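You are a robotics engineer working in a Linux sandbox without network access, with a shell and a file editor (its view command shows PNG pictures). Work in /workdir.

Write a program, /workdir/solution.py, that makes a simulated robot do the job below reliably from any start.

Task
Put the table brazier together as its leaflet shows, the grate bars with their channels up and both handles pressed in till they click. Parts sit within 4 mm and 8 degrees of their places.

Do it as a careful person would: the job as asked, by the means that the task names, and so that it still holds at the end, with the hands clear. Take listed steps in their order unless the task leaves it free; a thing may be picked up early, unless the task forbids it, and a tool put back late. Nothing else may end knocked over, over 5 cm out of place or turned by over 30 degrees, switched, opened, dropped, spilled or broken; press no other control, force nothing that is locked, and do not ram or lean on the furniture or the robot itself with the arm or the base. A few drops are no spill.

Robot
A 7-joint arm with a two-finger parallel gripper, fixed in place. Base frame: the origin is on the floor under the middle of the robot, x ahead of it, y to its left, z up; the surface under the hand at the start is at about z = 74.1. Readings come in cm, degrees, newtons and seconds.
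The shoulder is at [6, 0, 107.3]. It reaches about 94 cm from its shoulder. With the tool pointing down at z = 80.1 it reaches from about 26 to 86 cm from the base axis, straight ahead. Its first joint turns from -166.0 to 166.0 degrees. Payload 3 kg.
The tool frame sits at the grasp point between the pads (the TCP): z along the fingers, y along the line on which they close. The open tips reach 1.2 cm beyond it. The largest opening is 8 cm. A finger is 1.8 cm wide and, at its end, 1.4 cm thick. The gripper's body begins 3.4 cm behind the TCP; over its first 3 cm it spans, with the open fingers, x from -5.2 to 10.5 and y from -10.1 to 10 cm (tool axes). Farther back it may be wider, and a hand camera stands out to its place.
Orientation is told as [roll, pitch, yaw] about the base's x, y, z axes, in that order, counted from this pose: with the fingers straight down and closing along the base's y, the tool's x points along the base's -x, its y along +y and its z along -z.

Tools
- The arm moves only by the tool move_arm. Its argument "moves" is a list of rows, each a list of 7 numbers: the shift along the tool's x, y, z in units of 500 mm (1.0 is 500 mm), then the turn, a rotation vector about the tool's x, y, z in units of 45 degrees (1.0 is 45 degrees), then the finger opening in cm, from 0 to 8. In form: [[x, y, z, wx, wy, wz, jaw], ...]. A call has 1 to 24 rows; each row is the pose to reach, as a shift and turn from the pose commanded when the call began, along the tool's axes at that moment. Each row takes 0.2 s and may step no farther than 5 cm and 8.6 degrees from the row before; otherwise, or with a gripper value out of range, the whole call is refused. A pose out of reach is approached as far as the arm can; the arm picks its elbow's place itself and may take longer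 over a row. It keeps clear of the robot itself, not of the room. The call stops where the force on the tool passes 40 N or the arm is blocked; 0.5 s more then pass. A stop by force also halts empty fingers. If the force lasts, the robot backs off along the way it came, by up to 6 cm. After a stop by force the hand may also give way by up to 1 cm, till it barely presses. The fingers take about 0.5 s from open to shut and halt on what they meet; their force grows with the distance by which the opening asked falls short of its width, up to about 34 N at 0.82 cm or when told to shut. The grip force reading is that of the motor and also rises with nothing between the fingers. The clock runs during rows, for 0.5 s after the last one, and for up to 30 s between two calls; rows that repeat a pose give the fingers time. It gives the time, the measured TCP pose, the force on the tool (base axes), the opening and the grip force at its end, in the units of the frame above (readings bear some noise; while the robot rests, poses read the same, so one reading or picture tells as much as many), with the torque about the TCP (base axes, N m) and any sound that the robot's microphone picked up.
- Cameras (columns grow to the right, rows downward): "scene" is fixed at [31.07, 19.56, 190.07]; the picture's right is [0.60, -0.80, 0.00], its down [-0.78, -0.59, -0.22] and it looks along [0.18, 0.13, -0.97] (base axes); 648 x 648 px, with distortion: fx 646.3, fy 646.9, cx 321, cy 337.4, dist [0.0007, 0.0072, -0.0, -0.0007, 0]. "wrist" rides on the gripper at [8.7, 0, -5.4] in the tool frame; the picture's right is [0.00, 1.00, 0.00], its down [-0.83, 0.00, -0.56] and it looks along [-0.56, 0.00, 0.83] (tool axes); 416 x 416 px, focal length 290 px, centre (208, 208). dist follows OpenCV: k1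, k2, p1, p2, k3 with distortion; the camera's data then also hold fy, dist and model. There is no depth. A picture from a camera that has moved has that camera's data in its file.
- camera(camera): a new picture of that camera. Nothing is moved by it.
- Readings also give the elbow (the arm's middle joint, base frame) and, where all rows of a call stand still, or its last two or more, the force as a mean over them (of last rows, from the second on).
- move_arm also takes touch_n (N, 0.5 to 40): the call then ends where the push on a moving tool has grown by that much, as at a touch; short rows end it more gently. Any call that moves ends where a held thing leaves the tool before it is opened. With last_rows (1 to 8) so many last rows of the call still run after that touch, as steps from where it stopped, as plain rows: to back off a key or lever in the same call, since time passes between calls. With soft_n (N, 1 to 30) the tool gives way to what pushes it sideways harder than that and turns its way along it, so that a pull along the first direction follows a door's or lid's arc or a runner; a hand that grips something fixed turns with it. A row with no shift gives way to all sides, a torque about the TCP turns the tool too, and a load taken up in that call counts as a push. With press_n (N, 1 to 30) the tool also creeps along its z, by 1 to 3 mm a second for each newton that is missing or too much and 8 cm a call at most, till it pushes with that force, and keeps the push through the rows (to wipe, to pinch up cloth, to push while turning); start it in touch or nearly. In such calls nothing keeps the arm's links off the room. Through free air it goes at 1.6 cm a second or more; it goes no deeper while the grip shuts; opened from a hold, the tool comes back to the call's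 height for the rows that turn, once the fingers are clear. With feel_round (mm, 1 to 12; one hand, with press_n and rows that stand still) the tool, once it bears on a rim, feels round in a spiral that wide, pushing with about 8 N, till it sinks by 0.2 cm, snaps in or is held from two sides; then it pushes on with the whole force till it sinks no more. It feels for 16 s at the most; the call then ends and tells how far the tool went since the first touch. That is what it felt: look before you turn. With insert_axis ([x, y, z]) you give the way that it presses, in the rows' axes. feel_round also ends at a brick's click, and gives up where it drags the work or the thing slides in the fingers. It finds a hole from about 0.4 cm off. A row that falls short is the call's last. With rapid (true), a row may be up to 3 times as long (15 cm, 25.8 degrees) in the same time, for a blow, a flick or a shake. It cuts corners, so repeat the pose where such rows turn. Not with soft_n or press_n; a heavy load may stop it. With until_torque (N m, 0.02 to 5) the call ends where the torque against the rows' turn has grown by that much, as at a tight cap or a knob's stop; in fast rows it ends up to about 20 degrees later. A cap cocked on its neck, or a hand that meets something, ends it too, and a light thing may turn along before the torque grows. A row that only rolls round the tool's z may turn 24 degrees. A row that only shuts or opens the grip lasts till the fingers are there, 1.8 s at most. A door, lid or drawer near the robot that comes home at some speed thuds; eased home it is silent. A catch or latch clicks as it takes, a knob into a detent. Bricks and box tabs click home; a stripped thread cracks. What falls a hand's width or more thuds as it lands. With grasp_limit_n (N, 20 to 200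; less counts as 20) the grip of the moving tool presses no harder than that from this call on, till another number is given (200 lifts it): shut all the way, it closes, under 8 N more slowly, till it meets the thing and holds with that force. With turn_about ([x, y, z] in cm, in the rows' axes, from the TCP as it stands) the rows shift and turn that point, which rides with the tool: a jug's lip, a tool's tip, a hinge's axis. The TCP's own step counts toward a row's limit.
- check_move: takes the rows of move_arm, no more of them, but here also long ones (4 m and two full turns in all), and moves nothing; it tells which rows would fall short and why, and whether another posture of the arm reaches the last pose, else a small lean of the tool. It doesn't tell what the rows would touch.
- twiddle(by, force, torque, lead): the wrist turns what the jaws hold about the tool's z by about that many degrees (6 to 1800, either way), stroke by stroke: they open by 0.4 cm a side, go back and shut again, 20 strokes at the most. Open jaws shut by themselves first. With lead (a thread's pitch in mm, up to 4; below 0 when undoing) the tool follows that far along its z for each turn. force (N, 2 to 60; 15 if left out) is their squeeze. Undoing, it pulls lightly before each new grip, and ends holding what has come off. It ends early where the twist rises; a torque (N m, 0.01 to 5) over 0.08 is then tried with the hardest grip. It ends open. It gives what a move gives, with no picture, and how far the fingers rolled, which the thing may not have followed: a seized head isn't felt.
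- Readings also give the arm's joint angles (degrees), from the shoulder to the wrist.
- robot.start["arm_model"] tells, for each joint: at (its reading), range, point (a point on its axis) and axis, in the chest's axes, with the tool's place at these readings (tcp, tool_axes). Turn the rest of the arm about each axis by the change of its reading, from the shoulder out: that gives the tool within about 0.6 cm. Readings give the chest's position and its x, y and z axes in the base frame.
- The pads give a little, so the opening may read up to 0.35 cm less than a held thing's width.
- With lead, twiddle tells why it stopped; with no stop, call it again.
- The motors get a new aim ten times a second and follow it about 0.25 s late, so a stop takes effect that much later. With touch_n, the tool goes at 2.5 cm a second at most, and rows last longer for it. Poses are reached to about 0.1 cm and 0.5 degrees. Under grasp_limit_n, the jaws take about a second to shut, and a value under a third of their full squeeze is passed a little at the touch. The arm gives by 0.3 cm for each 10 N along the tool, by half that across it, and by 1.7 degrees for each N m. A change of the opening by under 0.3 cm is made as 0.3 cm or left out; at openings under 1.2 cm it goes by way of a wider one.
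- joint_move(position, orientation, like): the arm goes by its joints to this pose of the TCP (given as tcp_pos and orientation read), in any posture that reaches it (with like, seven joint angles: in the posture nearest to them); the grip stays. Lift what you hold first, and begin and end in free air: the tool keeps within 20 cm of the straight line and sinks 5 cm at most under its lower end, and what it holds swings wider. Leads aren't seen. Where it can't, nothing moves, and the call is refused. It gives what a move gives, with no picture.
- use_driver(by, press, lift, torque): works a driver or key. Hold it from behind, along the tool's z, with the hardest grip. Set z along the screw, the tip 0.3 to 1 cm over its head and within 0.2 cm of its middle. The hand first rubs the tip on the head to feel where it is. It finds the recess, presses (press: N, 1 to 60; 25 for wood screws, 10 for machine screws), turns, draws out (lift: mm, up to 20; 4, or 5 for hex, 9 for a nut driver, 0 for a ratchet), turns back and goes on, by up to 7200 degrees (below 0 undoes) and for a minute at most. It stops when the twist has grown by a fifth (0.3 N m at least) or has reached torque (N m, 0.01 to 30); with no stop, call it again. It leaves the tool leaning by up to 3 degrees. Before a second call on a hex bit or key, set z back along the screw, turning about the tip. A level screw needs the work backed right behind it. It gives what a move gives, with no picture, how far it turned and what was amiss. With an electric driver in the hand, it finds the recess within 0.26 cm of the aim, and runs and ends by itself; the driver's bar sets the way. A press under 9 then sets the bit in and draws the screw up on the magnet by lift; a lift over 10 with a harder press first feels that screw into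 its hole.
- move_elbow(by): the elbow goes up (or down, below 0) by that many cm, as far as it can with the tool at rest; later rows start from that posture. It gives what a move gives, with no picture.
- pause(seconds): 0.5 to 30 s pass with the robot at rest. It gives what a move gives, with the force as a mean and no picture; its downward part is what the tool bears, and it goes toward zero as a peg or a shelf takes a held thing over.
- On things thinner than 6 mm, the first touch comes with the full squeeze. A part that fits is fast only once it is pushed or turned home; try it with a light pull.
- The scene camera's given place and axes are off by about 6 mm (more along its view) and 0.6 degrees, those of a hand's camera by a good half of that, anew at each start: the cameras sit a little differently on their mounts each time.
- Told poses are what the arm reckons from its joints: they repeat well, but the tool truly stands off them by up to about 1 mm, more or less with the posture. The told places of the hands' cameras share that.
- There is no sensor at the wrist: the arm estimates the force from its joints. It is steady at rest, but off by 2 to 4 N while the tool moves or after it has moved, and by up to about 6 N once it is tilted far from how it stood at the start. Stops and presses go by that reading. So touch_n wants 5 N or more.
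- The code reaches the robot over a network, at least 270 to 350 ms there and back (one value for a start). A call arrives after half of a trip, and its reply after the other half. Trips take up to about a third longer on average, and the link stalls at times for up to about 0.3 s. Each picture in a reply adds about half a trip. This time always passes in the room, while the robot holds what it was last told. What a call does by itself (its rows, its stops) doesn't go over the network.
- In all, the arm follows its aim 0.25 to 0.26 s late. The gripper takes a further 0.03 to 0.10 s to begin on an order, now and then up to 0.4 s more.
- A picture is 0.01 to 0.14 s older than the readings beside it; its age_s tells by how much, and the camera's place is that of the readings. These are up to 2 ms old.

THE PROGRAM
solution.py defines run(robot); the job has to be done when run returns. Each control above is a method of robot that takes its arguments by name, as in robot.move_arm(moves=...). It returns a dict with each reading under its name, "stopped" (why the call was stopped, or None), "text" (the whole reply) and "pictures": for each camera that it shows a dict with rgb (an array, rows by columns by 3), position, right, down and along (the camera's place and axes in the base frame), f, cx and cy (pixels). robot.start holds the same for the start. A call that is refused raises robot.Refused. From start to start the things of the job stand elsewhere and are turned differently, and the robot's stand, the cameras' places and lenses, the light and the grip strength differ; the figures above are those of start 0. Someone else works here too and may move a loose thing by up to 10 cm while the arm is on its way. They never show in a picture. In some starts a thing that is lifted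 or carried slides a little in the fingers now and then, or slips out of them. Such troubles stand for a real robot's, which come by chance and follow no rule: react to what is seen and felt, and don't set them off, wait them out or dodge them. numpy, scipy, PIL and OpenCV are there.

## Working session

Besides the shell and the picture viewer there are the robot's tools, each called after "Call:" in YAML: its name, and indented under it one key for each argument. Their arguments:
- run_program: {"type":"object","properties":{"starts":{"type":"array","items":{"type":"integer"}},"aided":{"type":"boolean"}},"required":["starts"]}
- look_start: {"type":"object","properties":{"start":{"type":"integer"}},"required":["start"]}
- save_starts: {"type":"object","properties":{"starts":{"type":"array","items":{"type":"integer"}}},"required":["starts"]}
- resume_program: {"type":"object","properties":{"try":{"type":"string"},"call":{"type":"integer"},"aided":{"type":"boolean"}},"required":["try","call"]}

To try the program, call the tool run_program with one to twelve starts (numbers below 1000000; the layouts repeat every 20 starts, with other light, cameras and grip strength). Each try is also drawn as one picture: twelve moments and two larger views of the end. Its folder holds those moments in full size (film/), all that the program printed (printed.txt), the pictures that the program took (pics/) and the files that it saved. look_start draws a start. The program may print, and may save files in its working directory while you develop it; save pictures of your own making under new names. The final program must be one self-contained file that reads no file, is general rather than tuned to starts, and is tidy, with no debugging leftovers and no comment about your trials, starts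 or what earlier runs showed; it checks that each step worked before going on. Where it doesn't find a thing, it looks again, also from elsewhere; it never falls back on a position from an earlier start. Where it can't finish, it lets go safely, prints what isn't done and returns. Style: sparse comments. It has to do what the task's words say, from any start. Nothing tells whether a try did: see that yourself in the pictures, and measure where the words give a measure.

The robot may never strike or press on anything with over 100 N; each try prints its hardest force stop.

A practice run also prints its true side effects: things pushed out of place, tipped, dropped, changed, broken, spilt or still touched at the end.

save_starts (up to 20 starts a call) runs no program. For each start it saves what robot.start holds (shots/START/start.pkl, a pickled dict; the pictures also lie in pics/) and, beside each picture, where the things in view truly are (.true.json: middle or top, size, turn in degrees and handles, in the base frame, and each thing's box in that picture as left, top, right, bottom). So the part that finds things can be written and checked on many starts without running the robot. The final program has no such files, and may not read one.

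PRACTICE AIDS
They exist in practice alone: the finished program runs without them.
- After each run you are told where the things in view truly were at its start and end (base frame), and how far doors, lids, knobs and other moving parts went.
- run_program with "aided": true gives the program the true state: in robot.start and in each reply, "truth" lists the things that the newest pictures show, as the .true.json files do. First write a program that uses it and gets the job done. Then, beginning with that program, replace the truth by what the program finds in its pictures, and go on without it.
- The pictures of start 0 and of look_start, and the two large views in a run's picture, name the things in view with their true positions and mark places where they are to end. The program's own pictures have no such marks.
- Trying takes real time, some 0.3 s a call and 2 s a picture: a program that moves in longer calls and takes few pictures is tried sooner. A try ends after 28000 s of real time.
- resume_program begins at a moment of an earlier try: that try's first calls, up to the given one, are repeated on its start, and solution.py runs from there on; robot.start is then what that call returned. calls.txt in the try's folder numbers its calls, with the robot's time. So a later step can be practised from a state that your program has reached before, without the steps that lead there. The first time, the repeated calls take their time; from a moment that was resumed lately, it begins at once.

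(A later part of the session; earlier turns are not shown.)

```bash
cd /workdir && ls && wc -l src/*.py dev/*.py && cat src/a_geom.py src/b_parts.py
```

```text
build.py
dev
ed.py
geo.py
lg.sh
lst.py
mont.py
pics
runs
shots
show.py
sm.py
solution.py
src
src_v1
start0
t1.py
t10.py
t11.py
t12.py
t13.py
t14.py
t15.py
t16.py
t17.py
t18.py
t19.py
t2.py
t20.py
t21.py
t22.py
t3.py
t4.py
t5.py
t6.py
t7.py
t8.py
t9.py
v
  184 src/a_geom.py
  116 src/b_parts.py
  303 src/c_view.py
   67 src/d_find.py
  100 src/e_arm.py
  176 src/f_plan.py
  319 src/g_job.py
   33 dev/base0.py
   17 dev/collect.py
   96 dev/dimfit.py
   16 dev/e1.py
    8 dev/e2.py
   21 dev/e3.py
   22 dev/e4.py
    6 dev/e5.py
   27 dev/lib.py
   53 dev/log.py
 1564 total
"""Assembles the table brazier: bricks, grease pot, gutter, combs, grate bars, handles.

Every part is found by fitting the edges of a solid model to the pictures.
Lengths are in cm, angles in degrees, poses are 4x4 matrices in the base frame.
"""
import itertools

import cv2
import numpy as np
from scipy.ndimage import grey_erosion, grey_opening
from scipy.spatial import ConvexHull
from scipy.spatial.transform import Rotation

UP = np.array([0.0, 0.0, 1.0])


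# ---------------------------------------------------------------- poses

def shift(x=0.0, y=0.0, z=0.0):
    T = np.eye(4)
    T[:3, 3] = x, y, z
    return T


def turn(x=0.0, y=0.0, z=0.0):
    T = np.eye(4)
    T[:3, :3] = Rotation.from_rotvec([x, y, z], degrees=True).as_matrix()
    return T


def twist(d):
    return shift(*d[:3]) @ turn(*d[3:])


def untwist(T):
    return np.r_[T[:3, 3], Rotation.from_matrix(T[:3, :3]).as_rotvec(degrees=True)]


def inv(T):
    return np.linalg.inv(T)


def carry(T, points):
    return np.asarray(points, float) @ T[:3, :3].T + T[:3, 3]


def unit(v):
    return v / np.maximum(np.linalg.norm(v, axis=-1, keepdims=True), 1e-12)


def wrap(angle, period=360.0):
    return (angle + period / 2) % period - period / 2


def yaw_of(T):
    return np.degrees(np.arctan2(T[1, 0], T[0, 0]))


def tilt_of(T):
    return np.degrees(np.arccos(np.clip(T[2, 2], -1, 1)))


def level(position, yaw):
    return shift(*position) @ turn(z=yaw)


def above(T, height):
    return shift(z=height) @ T


def rolled(angle, height):
    return shift(z=height) @ turn(x=angle) @ shift(z=-height)


# ---------------------------------------------------------------- solid models

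def span(a):
    return (-a, a) if np.isscalar(a) else a


def box(x, y, z):
    return np.array(list(itertools.product(span(x), span(y), span(z))), float)


def prism(outline, axis, extent):
    return np.array([np.insert(np.array(p, float), axis, e) for e in span(extent) for p in outline])


def rod(radius, axis, extent, at=(0, 0), sides=24):
    a = np.arange(sides) * 2 * np.pi / sides
    return prism(np.c_[np.cos(a), np.sin(a)] * radius + at, axis, extent)


def hoop(radius, z, at=(0, 0), sides=24):
    a = np.arange(sides + 1) * 2 * np.pi / sides
    radius = radius / np.cos(np.pi / sides)
    return np.c_[at[0] + radius * np.cos(a), at[1] + radius * np.sin(a), np.full(sides + 1, z)]


def skin(outline, axis, extent, step):
    """Points all over the sides of a prism."""
    loop = np.array(outline + outline[:1], float)
    rim = np.vstack([np.linspace(a, b, int(np.linalg.norm(b - a) / step) + 1, endpoint=False)
                     for a, b in zip(loop, loop[1:])])
    layers = np.linspace(-extent, extent, int(2 * extent / step) + 2)
    return np.vstack([np.insert(rim, axis, e, axis=1) for e in layers])


def both_ends(solids):
    return [s * [side, 1, 1] for s in solids for side in (1, -1)]


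class Shape:
    """A union of convex solids, with points along its edges. Lines lie on faces that look up."""

    def __init__(self, solids, lines=(), blind=(), step=0.4):
        self.solids = list(solids) + list(blind)
        hulls = [ConvexHull(s) for s in self.solids]
        self.planes = [np.unique(h.equations.round(6), axis=0) for h in hulls]
        self.bounds = np.array([[s.min(0), s.max(0)] for s in self.solids])
        self.corners = np.vstack(list(solids) + list(lines))
        edges, first = [], 0
        for solid, hull in zip(solids, hulls):
            normal = hull.equations[:, :3]
            for f, others in enumerate(hull.neighbors):
                for k, g in enumerate(others):
                    if f < g and normal[f] @ normal[g] < 0.9999:
                        i, j = np.delete(hull.simplices[f], k) + first
                        edges.append((i, j, normal[f], normal[g], False))
            first += len(solid)
        for line in lines:
            edges += [(first + i, first + i + 1, UP, UP, True) for i in range(len(line) - 1)]
            first += len(line)
        rows = []
        for i, j, a, b, drawn in edges:
            n = max(1, round(np.linalg.norm(self.corners[j] - self.corners[i]) / step))
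            rows += [(i, j, (k + 0.5) / n, drawn, *a, *b) for k in range(n)]
        self._keep(np.array(rows))
        self._keep(self.rows[self._creased() | (self.rows[:, 3] > 0)])

    def _keep(self, rows):
        self.rows = rows
        a, b = self.corners[rows[:, 0].astype(int)], self.corners[rows[:, 1].astype(int)]
        self.points = a + (b - a) * rows[:, 2:3]
        self.tangents = unit(b - a)
        self.left, self.right = rows[:, 4:7], rows[:, 7:10]
        self.round = ((self.left * self.right).sum(1) > 0.95) & (rows[:, 3] == 0)

    def _creased(self):
        a = (np.arange(36)[:, None, None] + 0.37) * np.pi / 18
        ring = np.cos(a) * self.left + np.sin(a) * np.cross(self.tangents, self.left)
        filled = (self.gap((self.points + 0.01 * ring).reshape(-1, 3)) < 0).reshape(36, -1).sum(0)
        return np.where(self.round, filled < 20, (abs(filled - 18) > 1) & (filled < 34))

    def gap(self, points):
        """About how far the points are outside the shape; below zero inside."""
        return np.min([(points @ p[:, :3].T + p[:, 3]).max(1) for p in self.planes], axis=0)

    def hides(self, points, eye, grown=-0.01):
        hidden = np.zeros(len(points), bool)
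        rays = eye - points
        rays[abs(rays) < 1e-9] = 1e-9
        for planes, (low, high) in zip(self.planes, self.bounds):
            a, b = (low - grown - points) / rays, (high + grown - points) / rays
            enter, leave = np.minimum(a, b).max(1), np.maximum(a, b).min(1)
            near = np.flatnonzero(~hidden & (np.maximum(enter, 0) < np.minimum(leave, 1)))
            if len(near):
                rate = rays[near] @ planes[:, :3].T + 1e-12
                t = (grown - planes[:, 3] - points[near] @ planes[:, :3].T) / rate
                enter, leave = np.where(rate < 0, t, 0).max(1), np.where(rate > 0, t, 1).min(1)
                hidden[near] = np.maximum(enter, 0) < np.minimum(leave, 1)
        return hidden

    def facing(self, eye):
        """The edge points seen from the eye, with the outward direction of those on the outline."""
        rays = unit(eye - self.points)
        a, b = (rays * self.left).sum(1), (rays * self.right).sum(1)
        index = np.flatnonzero((a * b < 0) | (~self.round & (np.minimum(a, b) > 0)))
        index = index[~self.hides(self.points[index], eye)]
        out = unit(np.cross(self.tangents, rays))[index]
        out *= np.sign((out * (self.left + self.right)[index]).sum(1))[:, None]
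        beside = self.points[index] + 0.08 * out
        out[self.hides(beside - 30 * rays[index], beside + 30 * rays[index], 0.0)] = 0
        return index, out


# ---------------------------------------------------------------- the kit
# The pan's frame: on the bench under the middle of its board, x to the right, y to the back.
# A part's frame: the middle of its foot, x along its length.

BOARD, FLOOR, RIM, TRAY = 2.0, 5.9, 9.9, 0.9
MIDDLE, DRAIN = 2.28, -7.92
BAYS = (-9.3, -3.1, 3.1, 9.3)
SLOTS, SLOT_FLOOR = (MIDDLE + 5.9, MIDDLE - 5.9), 8.1
BRACKET, SOCKET, SOCKET_FLOOR = 7.8, 14.6, 6.65
NOTCH, GRATE, BAR_MIDDLE, GRIP = 2.42, 10.55, 1.29, 7.6


def pan_shape():
    front, back, walls = MIDDLE - 7.3, MIDDLE + 7.3, (5.55, RIM)
    whole = [box(15.58, 10.63, (0, 1.83)), box(13.6, (front + 0.3, back - 0.3), (5.55, FLOOR)),
             box(13.6, (front, front + 0.3), walls), box(13.6, (back - 0.3, back), walls),
             rod(2.37, 2, (1.83, 2.63), (0, DRAIN))]
    half = [box((13.6, 13.9), (front, back), walls), box((10.8, 12.9), (DRAIN - 1.55, front), (7.4, BRACKET)),
            box((12.65, 12.9), (DRAIN - 1.33, DRAIN + 1.33), (BRACKET, 8.7))]
    lines = [hoop(2.06, 2.63, (0, DRAIN))]
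    for s in (-1, 1):
        half += [rod(0.71, 2, (6.47, RIM), (SOCKET, MIDDLE + 4 * s)),
                 box((10.8, 12.9), (DRAIN + 1.33 * s, DRAIN + 1.55 * s), (BRACKET, 8.7))]
        for y in SLOTS:
            cheek = [(0.3, FLOOR), (0.75, FLOOR), (0.75, RIM), (0.46, RIM), (0.3, RIM - 0.4)]
            half.append(prism([(y + s * a, b) for a, b in cheek], 0, (12.85, 13.6)))
        for x in BAYS[2:]:
            half += [box((x + 2.37 * s, x + 2.57 * s), (MIDDLE - 5.38, MIDDLE + 5.38), (FLOOR, 6.4)),
                     box((x - 2.37, x + 2.37), (MIDDLE + 5.18 * s, MIDDLE + 5.38 * s), (FLOOR, 6.4))]
    half += [box((12.85, 13.6), (y - 0.3, y + 0.3), (FLOOR, SLOT_FLOOR)) for y in SLOTS]
    return Shape(whole + both_ends(half), lines, step=0.6)


def brick_shape():
    return Shape([np.vstack([box(5, 2.07, (0.13, 1.85)), box(4.87, 2.2, (0.13, 1.85)), box(4.87, 2.07, (0, 1.98))])])


def comb_shape():
    teeth = [prism([(x - 1.27, NOTCH), (min(x + 1.27, 13.5), NOTCH), (min(x + 0.22, 13.5), 3.47),
                    (x - 0.22, 3.47)], 1, 0.25) for x in np.arange(1.5, 14, 3)]
    return Shape([box(13.5, 0.25, (0, NOTCH))] + both_ends(teeth))


def bar_shape():
    side = [prism([(0.17, 0), (0.85, 0.6), (0.7, 0.7), (0.14, 0.13)], 0, 9.5),
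            prism([(0.85, 0.6), (0.85, 1.47), (0.7, 1.47), (0.7, 0.7)], 0, 9.5)]
    keel = prism([(0.17, 0), (0.14, 0.13), (-0.14, 0.13), (-0.17, 0)], 0, 9.5)
    return Shape(side + [s * [1, -1, 1] for s in side] + [keel])


def gutter_shape():
    walls = [box(12.5, (0.91 * s, 1.2 * s), (0.27, 1.77)) for s in (-1, 1)]
    return Shape([box(12.5, 1.2, (0, 0.27))] + walls + both_ends([box((12.21, 12.5), 0.91, (0.27, 1.77))]))


def handle_shape():
    grip = np.vstack([rod(1.05, 0, 4.57, (0, GRIP)), rod(0.92, 0, 4.69, (0, GRIP))])
    leg = np.vstack([rod(0.3, 2, (0.24, GRIP), (4, 0)), rod(0.13, 2, (0, 1), (4, 0))])
    return Shape([grip] + both_ends([leg]))


def bright(r, g, b):
    return np.log(r + g + 40) / 0.25


def dark(r, g, b):
    return -np.log(2 * r + g + 40) / 0.5


def blue(r, g, b):
    return (b - r) / (r + b + 30) / 0.35


def grey(r, g, b):
    return -abs(b - r) / (r + b + 30) / 0.15


def orange(r, g, b):
    return (np.minimum(r, 1.4 * g) - b) / (r + b + 60) / 0.14


class Kind:
    """A kind of part: its model, the tint that sets it off, its bounding blocks and footprint."""

    def __init__(self, name, shape, cue, half, height, blocks=None):
        self.name, self.shape, self.cue, self.half, self.height = name, shape, cue, half, height
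        blocks = blocks or [box(*half, (0, height))]
        self.blocks = np.array([[(b.max(0) + b.min(0)) / 2, (b.max(0) - b.min(0)) / 2] for b in blocks])
        if half[0] == half[1]:
            a = np.arange(48) * np.pi / 24
            self.rim = np.c_[np.cos(a), np.sin(a), np.cos(a), np.sin(a)] * [*half, 1 / 48, 1 / 48]
        else:
            ends = min(0.4, 2 * half[1] / half[0])
            self.rim = np.array([row for t in np.linspace(-0.95, 0.95, 60) for s in (-1, 1) for row in (
                [t * half[0], s * half[1], 0, s * (1 - ends) / 120],
                [s * half[0], t * half[1], s * ends / 120, 0])])


PAN = Kind("pan", pan_shape(), dark, (13.9, 7.3), RIM, [
    box(15.7, 10.75, (0, BOARD)), box(13.9, (MIDDLE - 7.3, MIDDLE + 7.3), (0, FLOOR)),
    box(13.9, (MIDDLE - 7.3, MIDDLE - 7), (0, RIM)), box(13.9, (MIDDLE + 7, MIDDLE + 7.3), (0, RIM)),
    *both_ends([box((13.6, 15.3), (MIDDLE - 7.3, MIDDLE + 7.3), (0, RIM)),
                box((10.8, 12.9), (DRAIN - 1.55, MIDDLE - 7.3), (7.4, 8.7))])])
BRICK = Kind("firebrick", brick_shape(), bright, (5, 2.2), 2.0)
POT = Kind("grease pot", Shape([rod(1.9, 2, (0.05, 3.17))], [hoop(1.58, 3.17)]), blue, (1.9, 1.9), 3.2)
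GUTTER = Kind("gutter", gutter_shape(), blue, (12.5, 1.2), 1.8)
COMB = Kind("comb", comb_shape(), dark, (13.5, 0.25), 3.45)
BAR = Kind("grate bar", bar_shape(), grey, (9.5, 0.85), 1.5)
HANDLE = Kind("handle", handle_shape(), orange, (4.69, 1.0), GRIP + 1.05)
RAILS = Kind("rack", None, None, (6.6, 2.1), 1.1, both_ends([box((5.4, 6.6), 2.1, (-1.2, 1.1))]))

FINGER = Shape([box(0.86, (0, 0.938), (-0.53, 0.99)), box(0.86, (0.95, 1.44), (-0.53, 0.99))],
               blind=[prism([(0.8, -0.56), (1.6, -0.56), (1.5, -2.2), (2.7, -2.2)], 0, 0.9),
                      box(1.3, (0.9, 2.7), (-4, -2))], step=0.15)
```

```bash
cd /workdir && cat src/c_view.py src/d_find.py
```

```text
# ---------------------------------------------------------------- pictures

MOUNT = np.array([[0, -0.827, -0.5622, 8.63], [1, 0, 0, 0], [0, -0.5622, 0.827, -5.3], [0, 0, 0, 1]])
DIRECTIONS = 12


class View:
    """A picture. `errors` holds, for each camera, how it truly sits against its told place."""

    def __init__(self, picture, camera, errors, opening=8.0):
        self.camera, self.errors, self.opening = camera, errors, opening
        self.told = shift(*picture["position"])
        axes = np.array([picture[k] for k in ("right", "down", "along")], float).T
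        self.told[:3, :3] = Rotation.from_matrix(axes).as_matrix()
        self.tool = self.told @ inv(MOUNT) if camera == "wrist" else None
        self.focal = np.array([picture["f"], picture.get("fy", picture["f"])])
        self.centre = np.array([picture["cx"], picture["cy"]]) - 0.5
        rgb = np.ascontiguousarray(picture["rgb"], dtype=np.uint8)
        if picture.get("dist") is not None:
            K = np.diag([*self.focal, 1.0])
            K[:2, 2] = self.centre
            rgb = cv2.undistort(rgb, K, np.array(picture["dist"], float))
        self.rgb = rgb
        self.image = cv2.GaussianBlur(rgb.astype(np.float32), (0, 0), 0.6)
        self.size = np.array(rgb.shape[1::-1])
        self._maps = {}

    @property
    def pose(self):
        return self.told @ self.errors[self.camera]

    def pixels(self, local):
        return local[..., :2] / np.maximum(local[..., 2:], 0.1) * self.focal + self.centre

    def project(self, points):
        return self.pixels(carry(inv(self.pose), points))

    def inside(self, pixels, margin=3):
        return ((pixels > margin) & (pixels < self.size - 1 - margin)).all(-1)

    def sample(self, pixels, image=None):
        grid = np.asarray(pixels, np.float32)
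        flat = grid.reshape(len(grid), -1, 2)
        out = cv2.remap(self.image if image is None else image, flat[..., 0], flat[..., 1],
                        cv2.INTER_LINEAR, borderMode=cv2.BORDER_REPLICATE)
        return out.reshape(grid.shape[:-1] + out.shape[2:])

    def fingers(self):
        if self.tool is None:
            return []
        return [(FINGER, self.tool @ turn(z=a) @ shift(y=self.opening / 2)) for a in (0, 180)]

    def clear(self, points, screens=(), fingers=True):
        """Which points are in the picture and behind none of the (shape, pose) screens."""
        local = carry(inv(self.pose), points)
        free = (local[:, 2] > 2) & self.inside(self.pixels(local))
        for shape, T in list(screens) + (self.fingers() if fingers else []):
            back = inv(T)
            grown = 0.1 if shape is FINGER else -0.02
            free[free] = ~shape.hides(carry(back, points[free]), carry(back, self.pose[:3, 3]), grown)
        return free

    def tint(self, cue):
        if cue not in self._maps:
            self._maps[cue] = cue(*np.moveaxis(self.image, 2, 0))
        return self._maps[cue]

    def edge_maps(self, slack):
        """For each direction, how much of an edge lies within `slack` pixels."""
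        if 0 not in self._maps:
            gx, gy = (cv2.Sobel(self.image, cv2.CV_32F, *d, scale=1 / 8) for d in ((1, 0), (0, 1)))
            light = cv2.GaussianBlur(self.image.mean(2), (0, 0), 2) + 40
            xx, xy, yy = ((a * b).sum(2) / light ** 2 for a, b in ((gx, gx), (gx, gy), (gy, gy)))
            self._maps[0] = []
            for a in np.arange(DIRECTIONS) * np.pi / DIRECTIONS:
                c, s = float(np.cos(a)), float(np.sin(a))
                power = c * c * xx + 2 * c * s * xy + s * s * yy
                self._maps[0].append(power / (power + 0.05 ** 2) * (power / (xx + yy + 1e-9)) ** 6)
        if slack not in self._maps:
            maps = []
            for m in self._maps[0]:
                m = cv2.dilate(m, np.ones((2 * int(slack / 2) + 1,) * 2, np.uint8))
                m = cv2.GaussianBlur(m, (0, 0), slack / 2)
                maps.append(m - 0.5 * cv2.blur(m, (21, 21)))
            self._maps[slack] = np.array(maps)
        return self._maps[slack]


class Edges:
    """The edges of a shape that one picture shows."""

    def __init__(self, view, shape, T, screens=(), cue=None):
        index, out = shape.facing(carry(inv(T), view.pose[:3, 3]))
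        free = view.clear(carry(T, shape.points[index]), screens, shape is not FINGER)
        self.view, self.cue, self.out = view, cue, out[free]
        self.points, self.tangents = shape.points[index[free]], shape.tangents[index[free]]
        rays = unit(self.points - carry(inv(T), view.pose[:3, 3]))
        self.crosswise = abs((unit(np.cross(rays, self.tangents)) * unit(np.cross(rays, [1, 0, 0]))).sum(1)) < 0.9

    def __len__(self):
        return len(self.points)

    def trace(self, T):
        """Camera coordinates, pixels, picture normals, and whether these point off the shape."""
        M = inv(self.view.pose) @ T
        local = carry(M, self.points)
        pixels = self.view.pixels(local)
        along, out = (self.view.pixels(local + 0.01 * d @ M[:3, :3].T) - pixels
                      for d in (self.tangents, self.out))
        normals = unit(np.c_[-along[:, 1], along[:, 0]])
        return local, pixels, normals, np.sign((out * normals).sum(1))

    def match(self, T, spread):
        """For each point the likeliest colour step across it: its offset in pixels and its weight."""
        local, pixels, normals, outward = self.trace(T)
        s = np.arange(-np.ceil(2.5 * spread) - 1, np.ceil(2.5 * spread) + 1.01, 0.5)
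        line = pixels[:, None] + s[:, None] * normals[:, None]
        side = np.c_[normals[:, 1], -normals[:, 0]][:, None]
        profile = sum(self.view.sample(line + k * side) for k in (-1.5, 0, 1.5)) / 3
        slope = np.linalg.norm(profile[:, 2:] - profile[:, :-2], axis=2)
        a, b, c = slope[:, :-2], slope[:, 1:-1], slope[:, 2:]
        peak = (b > a) & (b >= c)
        offsets = s[2:-2] + np.where(peak, 0.25 * (c - a) / np.maximum(2 * b - a - c, 1e-6), 0)
        power = (b / (profile[:, 2:-2].mean(2) + 40)) ** 2
        likely = peak * power / (power + 0.05 ** 2) * np.exp(-0.5 * (offsets / spread) ** 2)
        if self.cue:
            tint = self.cue(*np.moveaxis(profile, 2, 0))
            fall = (tint[:, :-4] - tint[:, 4:]) * outward[:, None]
            likely *= np.where(outward[:, None] == 0, 0.7, 0.55 + 0.45 * np.tanh(5 * fall))
        best = np.arange(len(self)), likely.argmax(1)
        return local, normals, offsets[best], likely[best]

    def scores(self, T, poses, slack):
        """How well each of the poses near T lies on picture edges, summed for long and cross edges."""
        _, _, normals, outward = self.trace(T)
        way = np.round(np.arctan2(normals[:, 1], normals[:, 0]) * DIRECTIONS / np.pi).astype(int)
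        M = (inv(self.view.pose) @ poses).astype(np.float32)
        sums = np.zeros((2, len(poses)))
        for k, group in enumerate((~self.crosswise, self.crosswise)):
            use = np.flatnonzero(group)
            if len(use):
                use = use[np.linspace(0, len(use) - 1, min(len(use), 120)).astype(int)]
                local = self.points[use] @ M[:, :3, :3].transpose(0, 2, 1) + M[:, None, :3, 3]
                at = np.clip(self.view.pixels(local).round(), 0, self.view.size - 1).astype(int)
                u, v = at[..., 0], at[..., 1]
                score = self.view.edge_maps(slack)[way[use] % DIRECTIONS, v, u]
                if self.cue:
                    rise = rising(self.view.tint(self.cue), slack / 2)[v, u]
                    score = score - (rise * (normals * outward[:, None])[use]).sum(-1)
                sums[k] = score.mean(1) * group.sum()
        return sums


def rising(tint, blur):
    """The direction in which a tint rises, of length near 1 at a clear step."""
    smooth = cv2.GaussianBlur(tint, (0, 0), blur)
    g = np.dstack([cv2.Sobel(smooth, cv2.CV_32F, *d, scale=0.3 * blur) for d in ((1, 0), (0, 1))])
    return g / np.sqrt((g ** 2).sum(2, keepdims=True) + 0.25)


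def grid(*axes):
    """Poses for all combinations of (reach, step) along x, y, z and about x, y, z."""
    ticks = [np.arange(-round(a[0] / a[1]), round(a[0] / a[1]) + 1) * a[1] if a else [0] for a in axes]
    d = np.array(list(itertools.product(*ticks, *[[0]] * (6 - len(axes)))), float)
    poses = np.tile(np.eye(4), (len(d), 1, 1))
    poses[:, :3, 3] = d[:, :3]
    poses[:, :3, :3] = Rotation.from_rotvec(d[:, 3:], degrees=True).as_matrix()
    return poses


def visible(kind, T, views, screens):
    return [e for e in (Edges(v, kind.shape, T, screens, kind.cue) for v in views) if len(e)]


def search(kind, T, views, offsets, slack, screens=()):
    edges = visible(kind, T, views, screens)
    if not edges:
        return T
    counts = sum(np.array([(~e.crosswise).sum(), e.crosswise.sum()]) for e in edges)
    sums = sum(e.scores(T, T @ offsets, slack) for e in edges)
    return T @ offsets[np.argmax(1 / (counts + 8) @ sums)]


def pulls(edges, T, spread):
    """Weighted misses, and how they change with the shape's pose and with the camera's."""
    local, normals, miss, weight = edges.match(T, spread)
    g = normals * edges.view.focal / local[:, 2:]
    g = np.c_[g, -(g * local[:, :2]).sum(1) / local[:, 2]]
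    own = g @ (inv(edges.view.pose) @ T)[:3, :3]
    J = np.c_[own, np.radians(np.cross(edges.points, own)), -g, -np.radians(np.cross(local, g))]
    root = np.sqrt(weight) / max(spread, 1.2)
    return miss * root, J * root[:, None]


def fit(kind, T, views, sigma, screens=(), spreads=(3, 2, 1.3, 0.9), prior=None):
    """Moves a pose onto the pictures' edges; sigma is how far it is expected to be from the prior."""
    prior = T if prior is None else prior
    stiff = 1 / np.array(sigma, float) ** 2
    for spread in spreads:
        edges = visible(kind, T, views, screens)
        for _ in range(3):
            H, b = np.diag(stiff), -stiff * untwist(inv(prior) @ T)
            for e in edges:
                miss, J = pulls(e, T, spread)
                H, b = H + J[:, :6].T @ J[:, :6], b + J[:, :6].T @ miss
            T = T @ twist(np.linalg.solve(H, b))
    return T


def support(kind, T, views, screens=()):
    """From 0 to 1: how much of the long edges and of the cross edges the pictures bear out."""
    edges = visible(kind, T, views, screens)
    if not edges:
        return 0.0
    weight = np.concatenate([e.match(T, 1.3)[3] for e in edges])
    cross = np.concatenate([e.crosswise for e in edges])
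    share = np.where(cross, min(4.0, (~cross).sum() / max(cross.sum(), 1)), 1.0)
    return float((weight * share).sum() / (share.sum() + 3))


def calibrate(kind, T, views, sigma, camera_sigma, spreads=(3, 2, 1.3, 0.9, 0.7)):
    """Fits how the camera truly sits, together with a thing's pose. The fingers count as marks."""
    errors, camera = views[0].errors, views[0].camera
    stiff, prior = 1 / np.r_[sigma, camera_sigma] ** 2, T
    for spread in spreads:
        edges = visible(kind, T, views, ()) if kind else []
        marks = [(Edges(v, shape, pose), pose) for v in views for shape, pose in v.fingers()]
        for _ in range(3):
            H, b = np.diag(stiff), -stiff * np.r_[untwist(inv(prior) @ T), untwist(errors[camera])]
            for e, pose in [(e, T) for e in edges] + marks:
                miss, J = pulls(e, pose, spread)
                if pose is not T:
                    J[:, :6] = 0
                H, b = H + J.T @ J, b + J.T @ miss
            d = np.linalg.solve(H, b)
            T, errors[camera] = T @ twist(d[:6]), errors[camera] @ twist(d[6:])
    return T


def find_fingers(views):
    offsets = grid((1.2, 0.1), (1.2, 0.1), (1.2, 0.2))
    score = 0
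    for v in views:
        for shape, pose in v.fingers():
            score += Edges(v, shape, pose).scores(pose, v.pose @ offsets @ inv(v.pose) @ pose, 3).sum(0)
    views[0].errors["wrist"] = views[0].errors["wrist"] @ inv(offsets[np.argmax(score)])
    calibrate(None, np.eye(4), views, np.ones(6), [0.5] * 3 + [0.15] * 3)


class Plan:
    """A picture laid out on a level plane, in the axes of a frame."""

    CELL = 0.25

    def __init__(self, view, frame, x, y):
        X, Y = np.meshgrid(*(np.arange(*span(a), self.CELL) for a in (x, y)))
        points = carry(frame, np.dstack([X, Y, 0 * X]))
        coarse = view.clear(points[::2, ::2].reshape(-1, 3)).reshape(X[::2, ::2].shape).astype(np.uint8)
        known = cv2.resize(cv2.erode(coarse, np.ones((3, 3))), X.shape[::-1])
        known[len(known) // 2, known.shape[1] // 2] |= not known.any()
        left, top, width, height = cv2.boundingRect(known)
        crop = slice(top, top + height), slice(left, left + width)
        self.frame, self.points, self.known = frame, points[crop], known[crop] > 0
        self.image = view.sample(view.project(self.points))

    def outlines(self, kind, count):
        """The places where the outline of a kind stands out most."""
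        rise = rising(kind.cue(*np.moveaxis(self.image, 2, 0)), 1.3) * self.known[..., None]
        n = int(np.hypot(*kind.half) / self.CELL) + 2

        def score(yaw):
            R = turn(z=yaw)[:2, :2]
            cells = (kind.rim[:, :2] @ R.T / self.CELL).round().astype(int) + n
            kernel = np.zeros((2 * n + 1, 2 * n + 1, 2), np.float32)
            np.add.at(kernel, (cells[:, 1], cells[:, 0]), -kind.rim[:, 2:] @ R.T)
            return sum(cv2.filter2D(rise[..., k].copy(), -1, kernel[..., k].copy()) for k in (0, 1))

        step = 180 if kind is POT else 2.5 if kind.half[0] > 9 else 5
        return self.peaks(score, step, kind.half, count)

    def dark_patches(self, half, count):
        red = self.image[..., 0] / np.percentile(self.image[self.known][:, 0], 60)
        darkness = (np.clip(2.5 - 5 * red, -1, 1) * self.known).astype(np.float32)
        X, Y = np.meshgrid(*[np.arange(-75, 76) * self.CELL] * 2)

        def score(yaw):
            inside = (abs(carry(turn(z=-yaw), np.dstack([X, Y, 0 * X]))[..., :2]) < half).all(2)
            return cv2.filter2D(darkness, -1, (inside / inside.sum()).astype(np.float32))

        return self.peaks(score, 4, half, count)

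    def peaks(self, score, step, half, count):
        scores = np.array([score(yaw) for yaw in np.arange(0, 180, step)])
        best, yaws = np.where(self.known, scores.max(0), -9), scores.argmax(0) * step
        found = []
        for _ in range(count):
            i = np.unravel_index(best.argmax(), best.shape)
            T = level(self.points[i], yaw_of(self.frame) + yaws[i])
            found.append((best[i], T))
            best[(abs(carry(inv(T), self.points)[..., :2]) < np.add(half, 1)).all(2)] = -9
        return found


# ---------------------------------------------------------------- finding things

BENCH_GUESS = 74.0
WORK_AREA = (-60, 60), (-40, 28)


def seen_spot(view, height):
    eye, along = view.pose[:3, 3], view.pose[:3, 2]
    return eye + along * (height - eye[2]) / along[2]


def find_pan(views, bench):
    """The pan's pose, roughly, with how well the pictures bear it out."""
    z = bench + RIM - 2
    patches = [patch for view in views
               for patch in Plan(view, shift(*seen_spot(view, z)), 50, 50).dark_patches((14.5, 9), 2)]
    found = []
    for _, T in sorted(patches, key=lambda patch: -patch[0])[:3]:
        if T[:2, 1] @ T[:2, 3] < 0:
            T = T @ turn(z=180)
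        T = T @ shift(0, -MIDDLE, bench - z)
        T = search(PAN, T, views, grid((3, 0.5), (3, 0.5), (1.4, 0.7), 0, 0, (8, 2)), 4)
        T = fit(PAN, T, views, [2, 2, 2, 0.01, 0.01, 3])
        found.append((support(PAN, T, views), T))
    return max(found, key=lambda f: f[0])


def overlap(a, A, b, B):
    """The share of one part's middle line that lies inside another part's footprint."""
    line = carry(inv(B) @ A, np.linspace(-1, 1, 15)[:, None] * [a.half[0], 0, 0])
    return (abs(line[:, :2]) < np.add(b.half, 0.5)).all(1).mean()


def find_parts(kind, views, frame, count, screens, wanted):
    """Poses of a kind of part standing about on the frame's plane, each with how clear it is."""
    lift = kind.height - min(1.0, kind.height / 2)
    peaks = [(*peak, view) for view in views
             for peak in Plan(view, frame @ shift(z=lift), *WORK_AREA).outlines(kind, count + 2)]
    swing = 0 if kind is POT else (4, 1)
    found = []
    for score, T, view in sorted(peaks, key=lambda peak: -peak[0]):
        T = T @ shift(z=-lift)
        if score < 0.35 or len(found) >= count + 6:
            break
        if wanted(T) and not any(overlap(kind, T, kind, other) > 0.6 and q > 0.3 for q, other in found):
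            T = search(kind, T, [view], grid((1.6, 0.2), (0.8, 0.2), 0, 0, 0, swing), 2, screens)
            T = fit(kind, T, [view], [1, 1, 0.1, 1, 1, 5], screens, (2, 1.3))
            T = fit(kind, T, views, [1, 1, 0.5, 4, 3, 3], screens, (3, 1.5))
            found.append((score * support(kind, T, views, screens), T))
            log("   cand", kind.name, score, found[-1][0], untwist(inv(frame) @ T)[:3].round(1), round(tilt_of(T)))  #dev
    return found


def find_leaflets(views, pan):
    """For each x of the pan's frame, the y at which the white cards behind the work begin."""
    x, y = np.arange(-70, 70, 0.5), np.arange(10, 45, 0.5)
    X, Y = np.meshgrid(x, y)
    points, votes = carry(pan, np.dstack([X, Y, 0 * X])), 0
    for view in views:
        r, _, b = np.moveaxis(view.sample(view.project(points)) / np.median(view.image, axis=(0, 1)), 2, 0)
        seen = view.clear(points.reshape(-1, 3), [(PAN.shape, pan)]).reshape(X.shape)
        votes = votes + seen * np.where((b > 1.7) & (b > 1.2 * r), 1, -1)
    white = cv2.morphologyEx((votes > 0).astype(np.uint8), cv2.MORPH_OPEN, np.ones((4, 8)))
    front = np.where(white.any(0), y[white.argmax(0)], 30)
    return x, grey_erosion(grey_opening(front, 70), 7)
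```

```bash
cd /workdir && cat src/e_arm.py src/f_plan.py
```

```text
# ---------------------------------------------------------------- the arm

DOWN = turn(y=180)
SHOULDER = np.array([6.0, 0.0, 107.3])
REACH = 70.3


class Mishap(Exception):
    """A step did not go as planned."""


def azimuth(point):
    return np.degrees(np.arctan2(point[1] - SHOULDER[1], point[0] - SHOULDER[0]))


def wrist_turn(T):
    """How far the last joint is from the middle of its range."""
    R = T @ DOWN
    return wrap(np.degrees(np.arctan2(R[1, 0] - R[0, 1], R[0, 0] + R[1, 1])) - azimuth(T[:3, 3]) - 45)


def stretch(T):
    """The distance from the shoulder to the wrist."""
    flange = T[:3, 3] - 20.7 * T[:3, 2] - SHOULDER
    along = flange @ T[:3, 2]
    return np.hypot(along, np.sqrt(flange @ flange - along ** 2) - 8.8)


def between(A, B, shares):
    """Tool poses on the way from A to B, turning the way that the wrist allows."""
    ends = []
    for T in (A, B):
        yaw = wrist_turn(T) + azimuth(T[:3, 3]) + 45
        ends.append(np.r_[T[:3, 3], yaw, untwist(turn(z=-yaw) @ T @ DOWN)[3:]])
    blends = [ends[0] + t * (ends[1] - ends[0]) for t in shares]
    return [level(v[:3], v[3]) @ turn(*v[4:]) @ DOWN for v in blends]


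def looking(target, yaw, slant, distance):
    """The tool pose whose camera looks at a point, heading `yaw` and `slant` off the plumb line."""
    camera = level(target, yaw) @ turn(y=34.2 - slant) @ DOWN @ shift(*-MOUNT[:3, 3]) @ MOUNT
    return camera @ shift(z=-distance) @ inv(MOUNT)


class Arm:
    def __init__(self, robot):
        self.robot, self.jaw, self.heard = robot, 8.0, ""
        self.note(robot.start)
        self.aim = self.pose

    def note(self, reading):
        self.reading, self.opening = reading, reading["opening"]
        self.force = np.array(reading.get("mean force", reading["force"]))
        self.pose = shift(*reading["tcp_pos"])
        self.pose[:3, :3] = Rotation.from_euler("xyz", reading["orientation"], degrees=True).as_matrix()
        self.pose = self.pose @ DOWN

    def send(self, poses, jaws=None, **options):
        back = inv(self.aim)
        rows = [[*map(float, untwist(back @ T) / [50, 50, 50, 45, 45, 45]), float(jaw)]
                for T, jaw in zip(poses, jaws or [self.jaw] * len(poses))]
        self.note(self.robot.move_arm(moves=rows, **options))
        self.jaw = rows[-1][6]
        miss = untwist(inv(poses[-1]) @ self.pose)
        stopped = self.reading["stopped"]
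        log_move(self, len(rows), miss, options)  #dev
        # Joint friction leaves small misses; making up for more than half of one overshoots.
        self.aim = self.pose if stopped or np.linalg.norm(miss[:3]) > 1 else poses[-1] @ twist(miss / 2)
        if stopped and "left the tool" in stopped:
            raise Mishap("the part slipped out of the fingers")
        return stopped

    def follow(self, *targets, jaw=None, pace=4.4):
        """Goes through free air by way of the targets, slowing down at each."""
        self.jaw = self.jaw if jaw is None else jaw
        rows, last = [], self.aim
        for target in targets:
            way = between(last, target, np.linspace(0, 1, 5))
            step = untwist(inv(way[0]) @ way[1]) * 4
            need = max(np.linalg.norm(step[:3]) / pace, np.linalg.norm(step[3:]) / 8)
            speeds = np.r_[0.35, 0.7, np.ones(max(0, int(np.ceil(need - 2)))), 0.7, 0.35] if need > 0.2 else [1]
            leg = between(last, target, np.cumsum(speeds) / np.sum(speeds))
            if rows and len(rows[-1]) + len(leg) <= 24:
                rows[-1] += leg
            else:
                rows += [leg[i:i + 24] for i in range(0, len(leg), 24)]
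            last = target
        for call in rows:
            if self.send(call):
                raise Mishap(f"a move was stopped: {self.reading['stopped']}")

    def feel(self, target, speed, force):
        """Goes straight to the target; true if something was touched on the way."""
        n = int(np.clip(np.ceil(np.linalg.norm((target - self.aim)[:3, 3]) / speed / 0.2), 1, 24))
        return self.send(between(self.aim, target, np.arange(1, n + 1) / n), touch_n=force)

    def grip(self, jaw):
        self.send([self.aim] * 2, [jaw] * 2)


# ---------------------------------------------------------------- planning

CEILING = 22.0  # the highest TCP over the bench that keeps the wrist under the shelf

FINGER_SKIN = skin([(0, 1.2), (1.44, 1.2), (1.5, -0.5), (2.6, -2.2), (2.6, -3.4), (0.9, -3.4), (0.8, -0.6),
                    (0, -0.5)], 0, 0.9, 0.3)
BODY_SKIN = np.vstack([skin([(2, -3.4), (3.2, -10), (-3.2, -10), (-2, -3.4)], 1, 10.2, 0.8),
                       skin([(-2, -4.7), (-2, -9), (-5.2, -9), (-5.2, -4.7)], 1, 1.8, 0.7),
                       skin([(9.6, -4.4), (11, -6.7), (8.6, -9), (3, -10), (7, -6.2)], 1, 2, 0.7)])


class Handling:
    """How a kind is held: fingertip height, spots along it, play of the open jaws, depth of its seat."""

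    def __init__(self, tip, spots, play, depth):
        self.tip, self.spots, self.play, self.depth = tip, spots, play, depth


HANDLING = {BRICK: Handling(1.0, (0, 1.5, -1.5, 3, -3), 1.2, 1.4),
            POT: Handling(1.9, (0,), 1.2, 0.9),
            GUTTER: Handling(0.8, (-4.6, 0, 4.6, -7, 7), 0.9, 1.1),
            COMB: Handling(2.05, (-1.5, 1.5, -4.5, 4.5), 1.2, 1.9),
            BAR: Handling(0.7, (-2, -3.8, 0, 3.8, -8.1, 8.1), 0.26, 1.3),
            HANDLE: Handling(6.4, (0,), 1.2, 3.3)}


class Part:
    def __init__(self, kind, pose):
        self.kind, self.pose, self.place = kind, pose, None


class Place:
    def __init__(self, name, kind, pose):
        self.name, self.kind, self.pose = name, kind, pose


def places():
    """Where the parts belong in the pan's frame, in the leaflet's order."""
    steps = [(BRICK, [level([BAYS[i], MIDDLE, FLOOR], 90) for i in (0, 3, 1, 2)]),
             (POT, [level([0, DRAIN, BOARD], 90)]),
             (GUTTER, [shift(0, DRAIN, BRACKET)]),
             (COMB, [shift(0, y, SLOT_FLOOR) for y in SLOTS]),
             (BAR, [level([x, BAR_MIDDLE, GRATE], 90) for x in range(12, -13, -3)]),
             (HANDLE, [level([x, MIDDLE, SOCKET_FLOOR], 90) for x in (-SOCKET, SOCKET)])]
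    return [Place(f"{kind.name} {i + 1}" if len(poses) > 1 else kind.name, kind, T)
            for kind, poses in steps for i, T in enumerate(poses)]


def twins(kind, T):
    """The poses in which a part looks the same."""
    return [T @ turn(z=a) for a in range(0, 360, 15 if kind is POT else 180)]


def grip_at(kind, spot, pitch, higher):
    """The tool's pose in the part's frame."""
    a = np.radians(pitch)
    height = HANDLING[kind].tip + higher + 1.2 * np.cos(a) + 0.4 * abs(np.sin(a))
    return shift(spot, 0, height) @ turn(y=pitch) @ DOWN


def finger_points(opening):
    one = FINGER_SKIN + [0, opening / 2, 0]
    return np.vstack([one, one * [1, -1, 1]])


class Bench:
    """What is known to stand on the bench."""

    def __init__(self, pan, leaflets):
        self.frame, self.leaflets = pan, leaflets
        self.pan, self.parts, self.rails = Part(PAN, pan), [], []

    def others(self, part):
        return [p for p in [self.pan] + self.parts if p is not part]

    def screens(self, part):
        return [(p.kind.shape, p.pose) for p in self.others(part)
                if np.linalg.norm((p.pose - part.pose)[:2, 3]) < p.kind.half[0] + part.kind.half[0] + 8]

    def before_leaflets(self, points):
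        x, y, z = carry(inv(self.frame), points).T
        return 0.94 * (np.interp(x, *self.leaflets) - y) + 0.34 * z

    def distances(self, points, part=None):
        """From each point to the nearest thing but the part."""
        gaps = np.minimum(points[:, 2] - self.frame[2, 3] - TRAY + 0.3, self.before_leaflets(points))
        centre, low = points.mean(0), points[:, 2].min()
        for other in self.others(part) + self.rails:
            if (np.linalg.norm(other.pose[:2, 3] - centre[:2]) > other.kind.half[0] + (40 if other is self.pan else 18)
                    or other.pose[2, 3] + other.kind.height + 4 < low):
                continue
            local = carry(inv(other.pose), points)
            for middle, half in other.kind.blocks:
                out = abs(local - middle) - half
                worst = out.max(1)
                near = worst < gaps
                gaps[near] = np.minimum(gaps[near], np.minimum(worst[near], 0)
                                        + np.linalg.norm(np.maximum(out[near], 0), axis=1))
        return gaps

    def room(self, tool, opening, part=None):
        """The clearance of the fingers, and that of the rest of the hand and wrist."""
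        flange = tool[:3, 3] - 20.7 * tool[:3, 2]
        side = unit(np.cross(tool[:3, 2], flange - SHOULDER))
        wrist = flange + 8.8 * np.cross(tool[:3, 2], side)
        balls = [tool[:3, 3] - d * tool[:3, 2] for d in (13, 17, 21)] + [wrist + d * side for d in (-6, 0, 6)]
        fingers = finger_points(opening)
        gaps = self.distances(np.vstack([carry(tool, np.vstack([fingers, BODY_SKIN])), balls]), part)
        gaps[-6:] -= [5.5] * 3 + [6.5] * 3
        return gaps[:len(fingers)].min(), gaps[len(fingers):].min()

    def effort(self, tool, opening, part, way=UP, limit=np.inf):
        """How awkward it is to bring the hand to this pose along the way; infinite if it can't be done."""
        far, twisted = max(stretch(tool), stretch(shift(*2 * way) @ tool)), abs(wrist_turn(tool))
        cost = tilt_of(tool @ DOWN) / 10 + max(0, far - 67.5) ** 2 / 3 + max(0, twisted - 70) / 30
        if far > REACH or twisted > 145 or cost >= limit:
            return np.inf
        fingers = body = np.inf
        wish = -0.22 if part.kind is BAR else 0.3
        for lift in (0, 1, 2.5, 4.5, 7):
            pose = above(shift(*min(lift, 2.5) * way) @ tool, max(0, lift - 2.5))
            fingers, body = np.minimum((fingers, body), self.room(pose, opening, part))
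            if fingers < -0.4 or body < 0.3:
                return np.inf
        return cost + 10 * max(0, wish - fingers) + 20 * max(0, wish - 0.3 - fingers) + 4 * max(0, 0.9 - body)

    def picks(self, part, grip):
        """Ways to take a part with this grip: extra cost, tool pose, opening and way in."""
        kind, handling = part.kind, HANDLING[part.kind]
        waist = (grip[2, 3] - 1.2 + kind.height) / 2
        for T in twins(kind, part.pose):
            upright = -np.degrees(np.arctan2(T[2, 1], T[2, 2]))
            for roll in [0] * int(abs(upright) > 6) + [upright + lean for lean in range(-28, 29, 4)]:
                frame = T @ rolled(roll, waist)
                if stretch(frame @ grip) > REACH or (kind is POT and abs(roll) > 6):
                    continue
                askew = abs(np.sin(np.radians(roll))) * (kind is not HANDLE) * (abs(roll) > 3)
                for play in {handling.play, min(handling.play, 0.4)}:
                    opening = 2 * kind.half[1] + play + askew * (kind.height - handling.tip)
                    low = carry(frame @ grip, finger_points(opening))[:, 2].min() - self.frame[2, 3]
                    lift = max(0, TRAY + 0.1 - low)
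                    yield (8 * askew + 4 * lift + handling.play - play,
                           above(frame @ grip, lift), opening, unit(np.cross(np.cross(frame[:3, 1], UP), frame[:3, 1])))

    def puts(self, part, goal, grip):
        """Ways to set a part down: extra cost, tool pose, opening and way in."""
        kind = part.kind
        if kind is BAR and any(p.kind is BAR and p.place for p in self.others(part)):
            goal = goal @ shift(0, 0.25, 0.22)
        for T in twins(kind, goal):
            for roll in (0, 3, -3, 5, -5) if kind is BRICK else (0,):
                edge = kind.half[1] * abs(np.sin(np.radians(roll)))
                yield abs(roll) / 4, T @ shift(z=edge) @ turn(x=roll) @ grip, 2 * kind.half[1] + 0.1, UP

    def easiest(self, ways, part, limit=np.inf):
        best = None
        for extra, *way in sorted(ways, key=lambda w: w[0] + abs(wrist_turn(w[1])) / 100):
            cost = extra + self.effort(*way[:2], part, way[2], limit - extra)
            if cost < limit:
                limit, best = cost, way
        return (limit, best) if best else (np.inf, None)

    def plan(self, part, goal):
        """The grip with which a part is best taken and, given a goal, set down there."""
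        best = np.inf, None
        for pitch, higher in itertools.product((0, -6, 6, -12, 12, -20, 20, 28), {0, 0.6 * (part.kind is COMB)}):
            for rank, spot in enumerate(HANDLING[part.kind].spots):
                grip, cost = grip_at(part.kind, spot, pitch, higher), 0.6 * rank + higher
                cost += self.easiest(self.picks(part, grip), part, best[0] - cost)[0]
                if goal is not None and cost < best[0]:
                    cost += self.easiest(self.puts(part, goal, grip), part, best[0] - cost)[0]
                if cost < best[0]:
                    best = cost, grip
        return best
```

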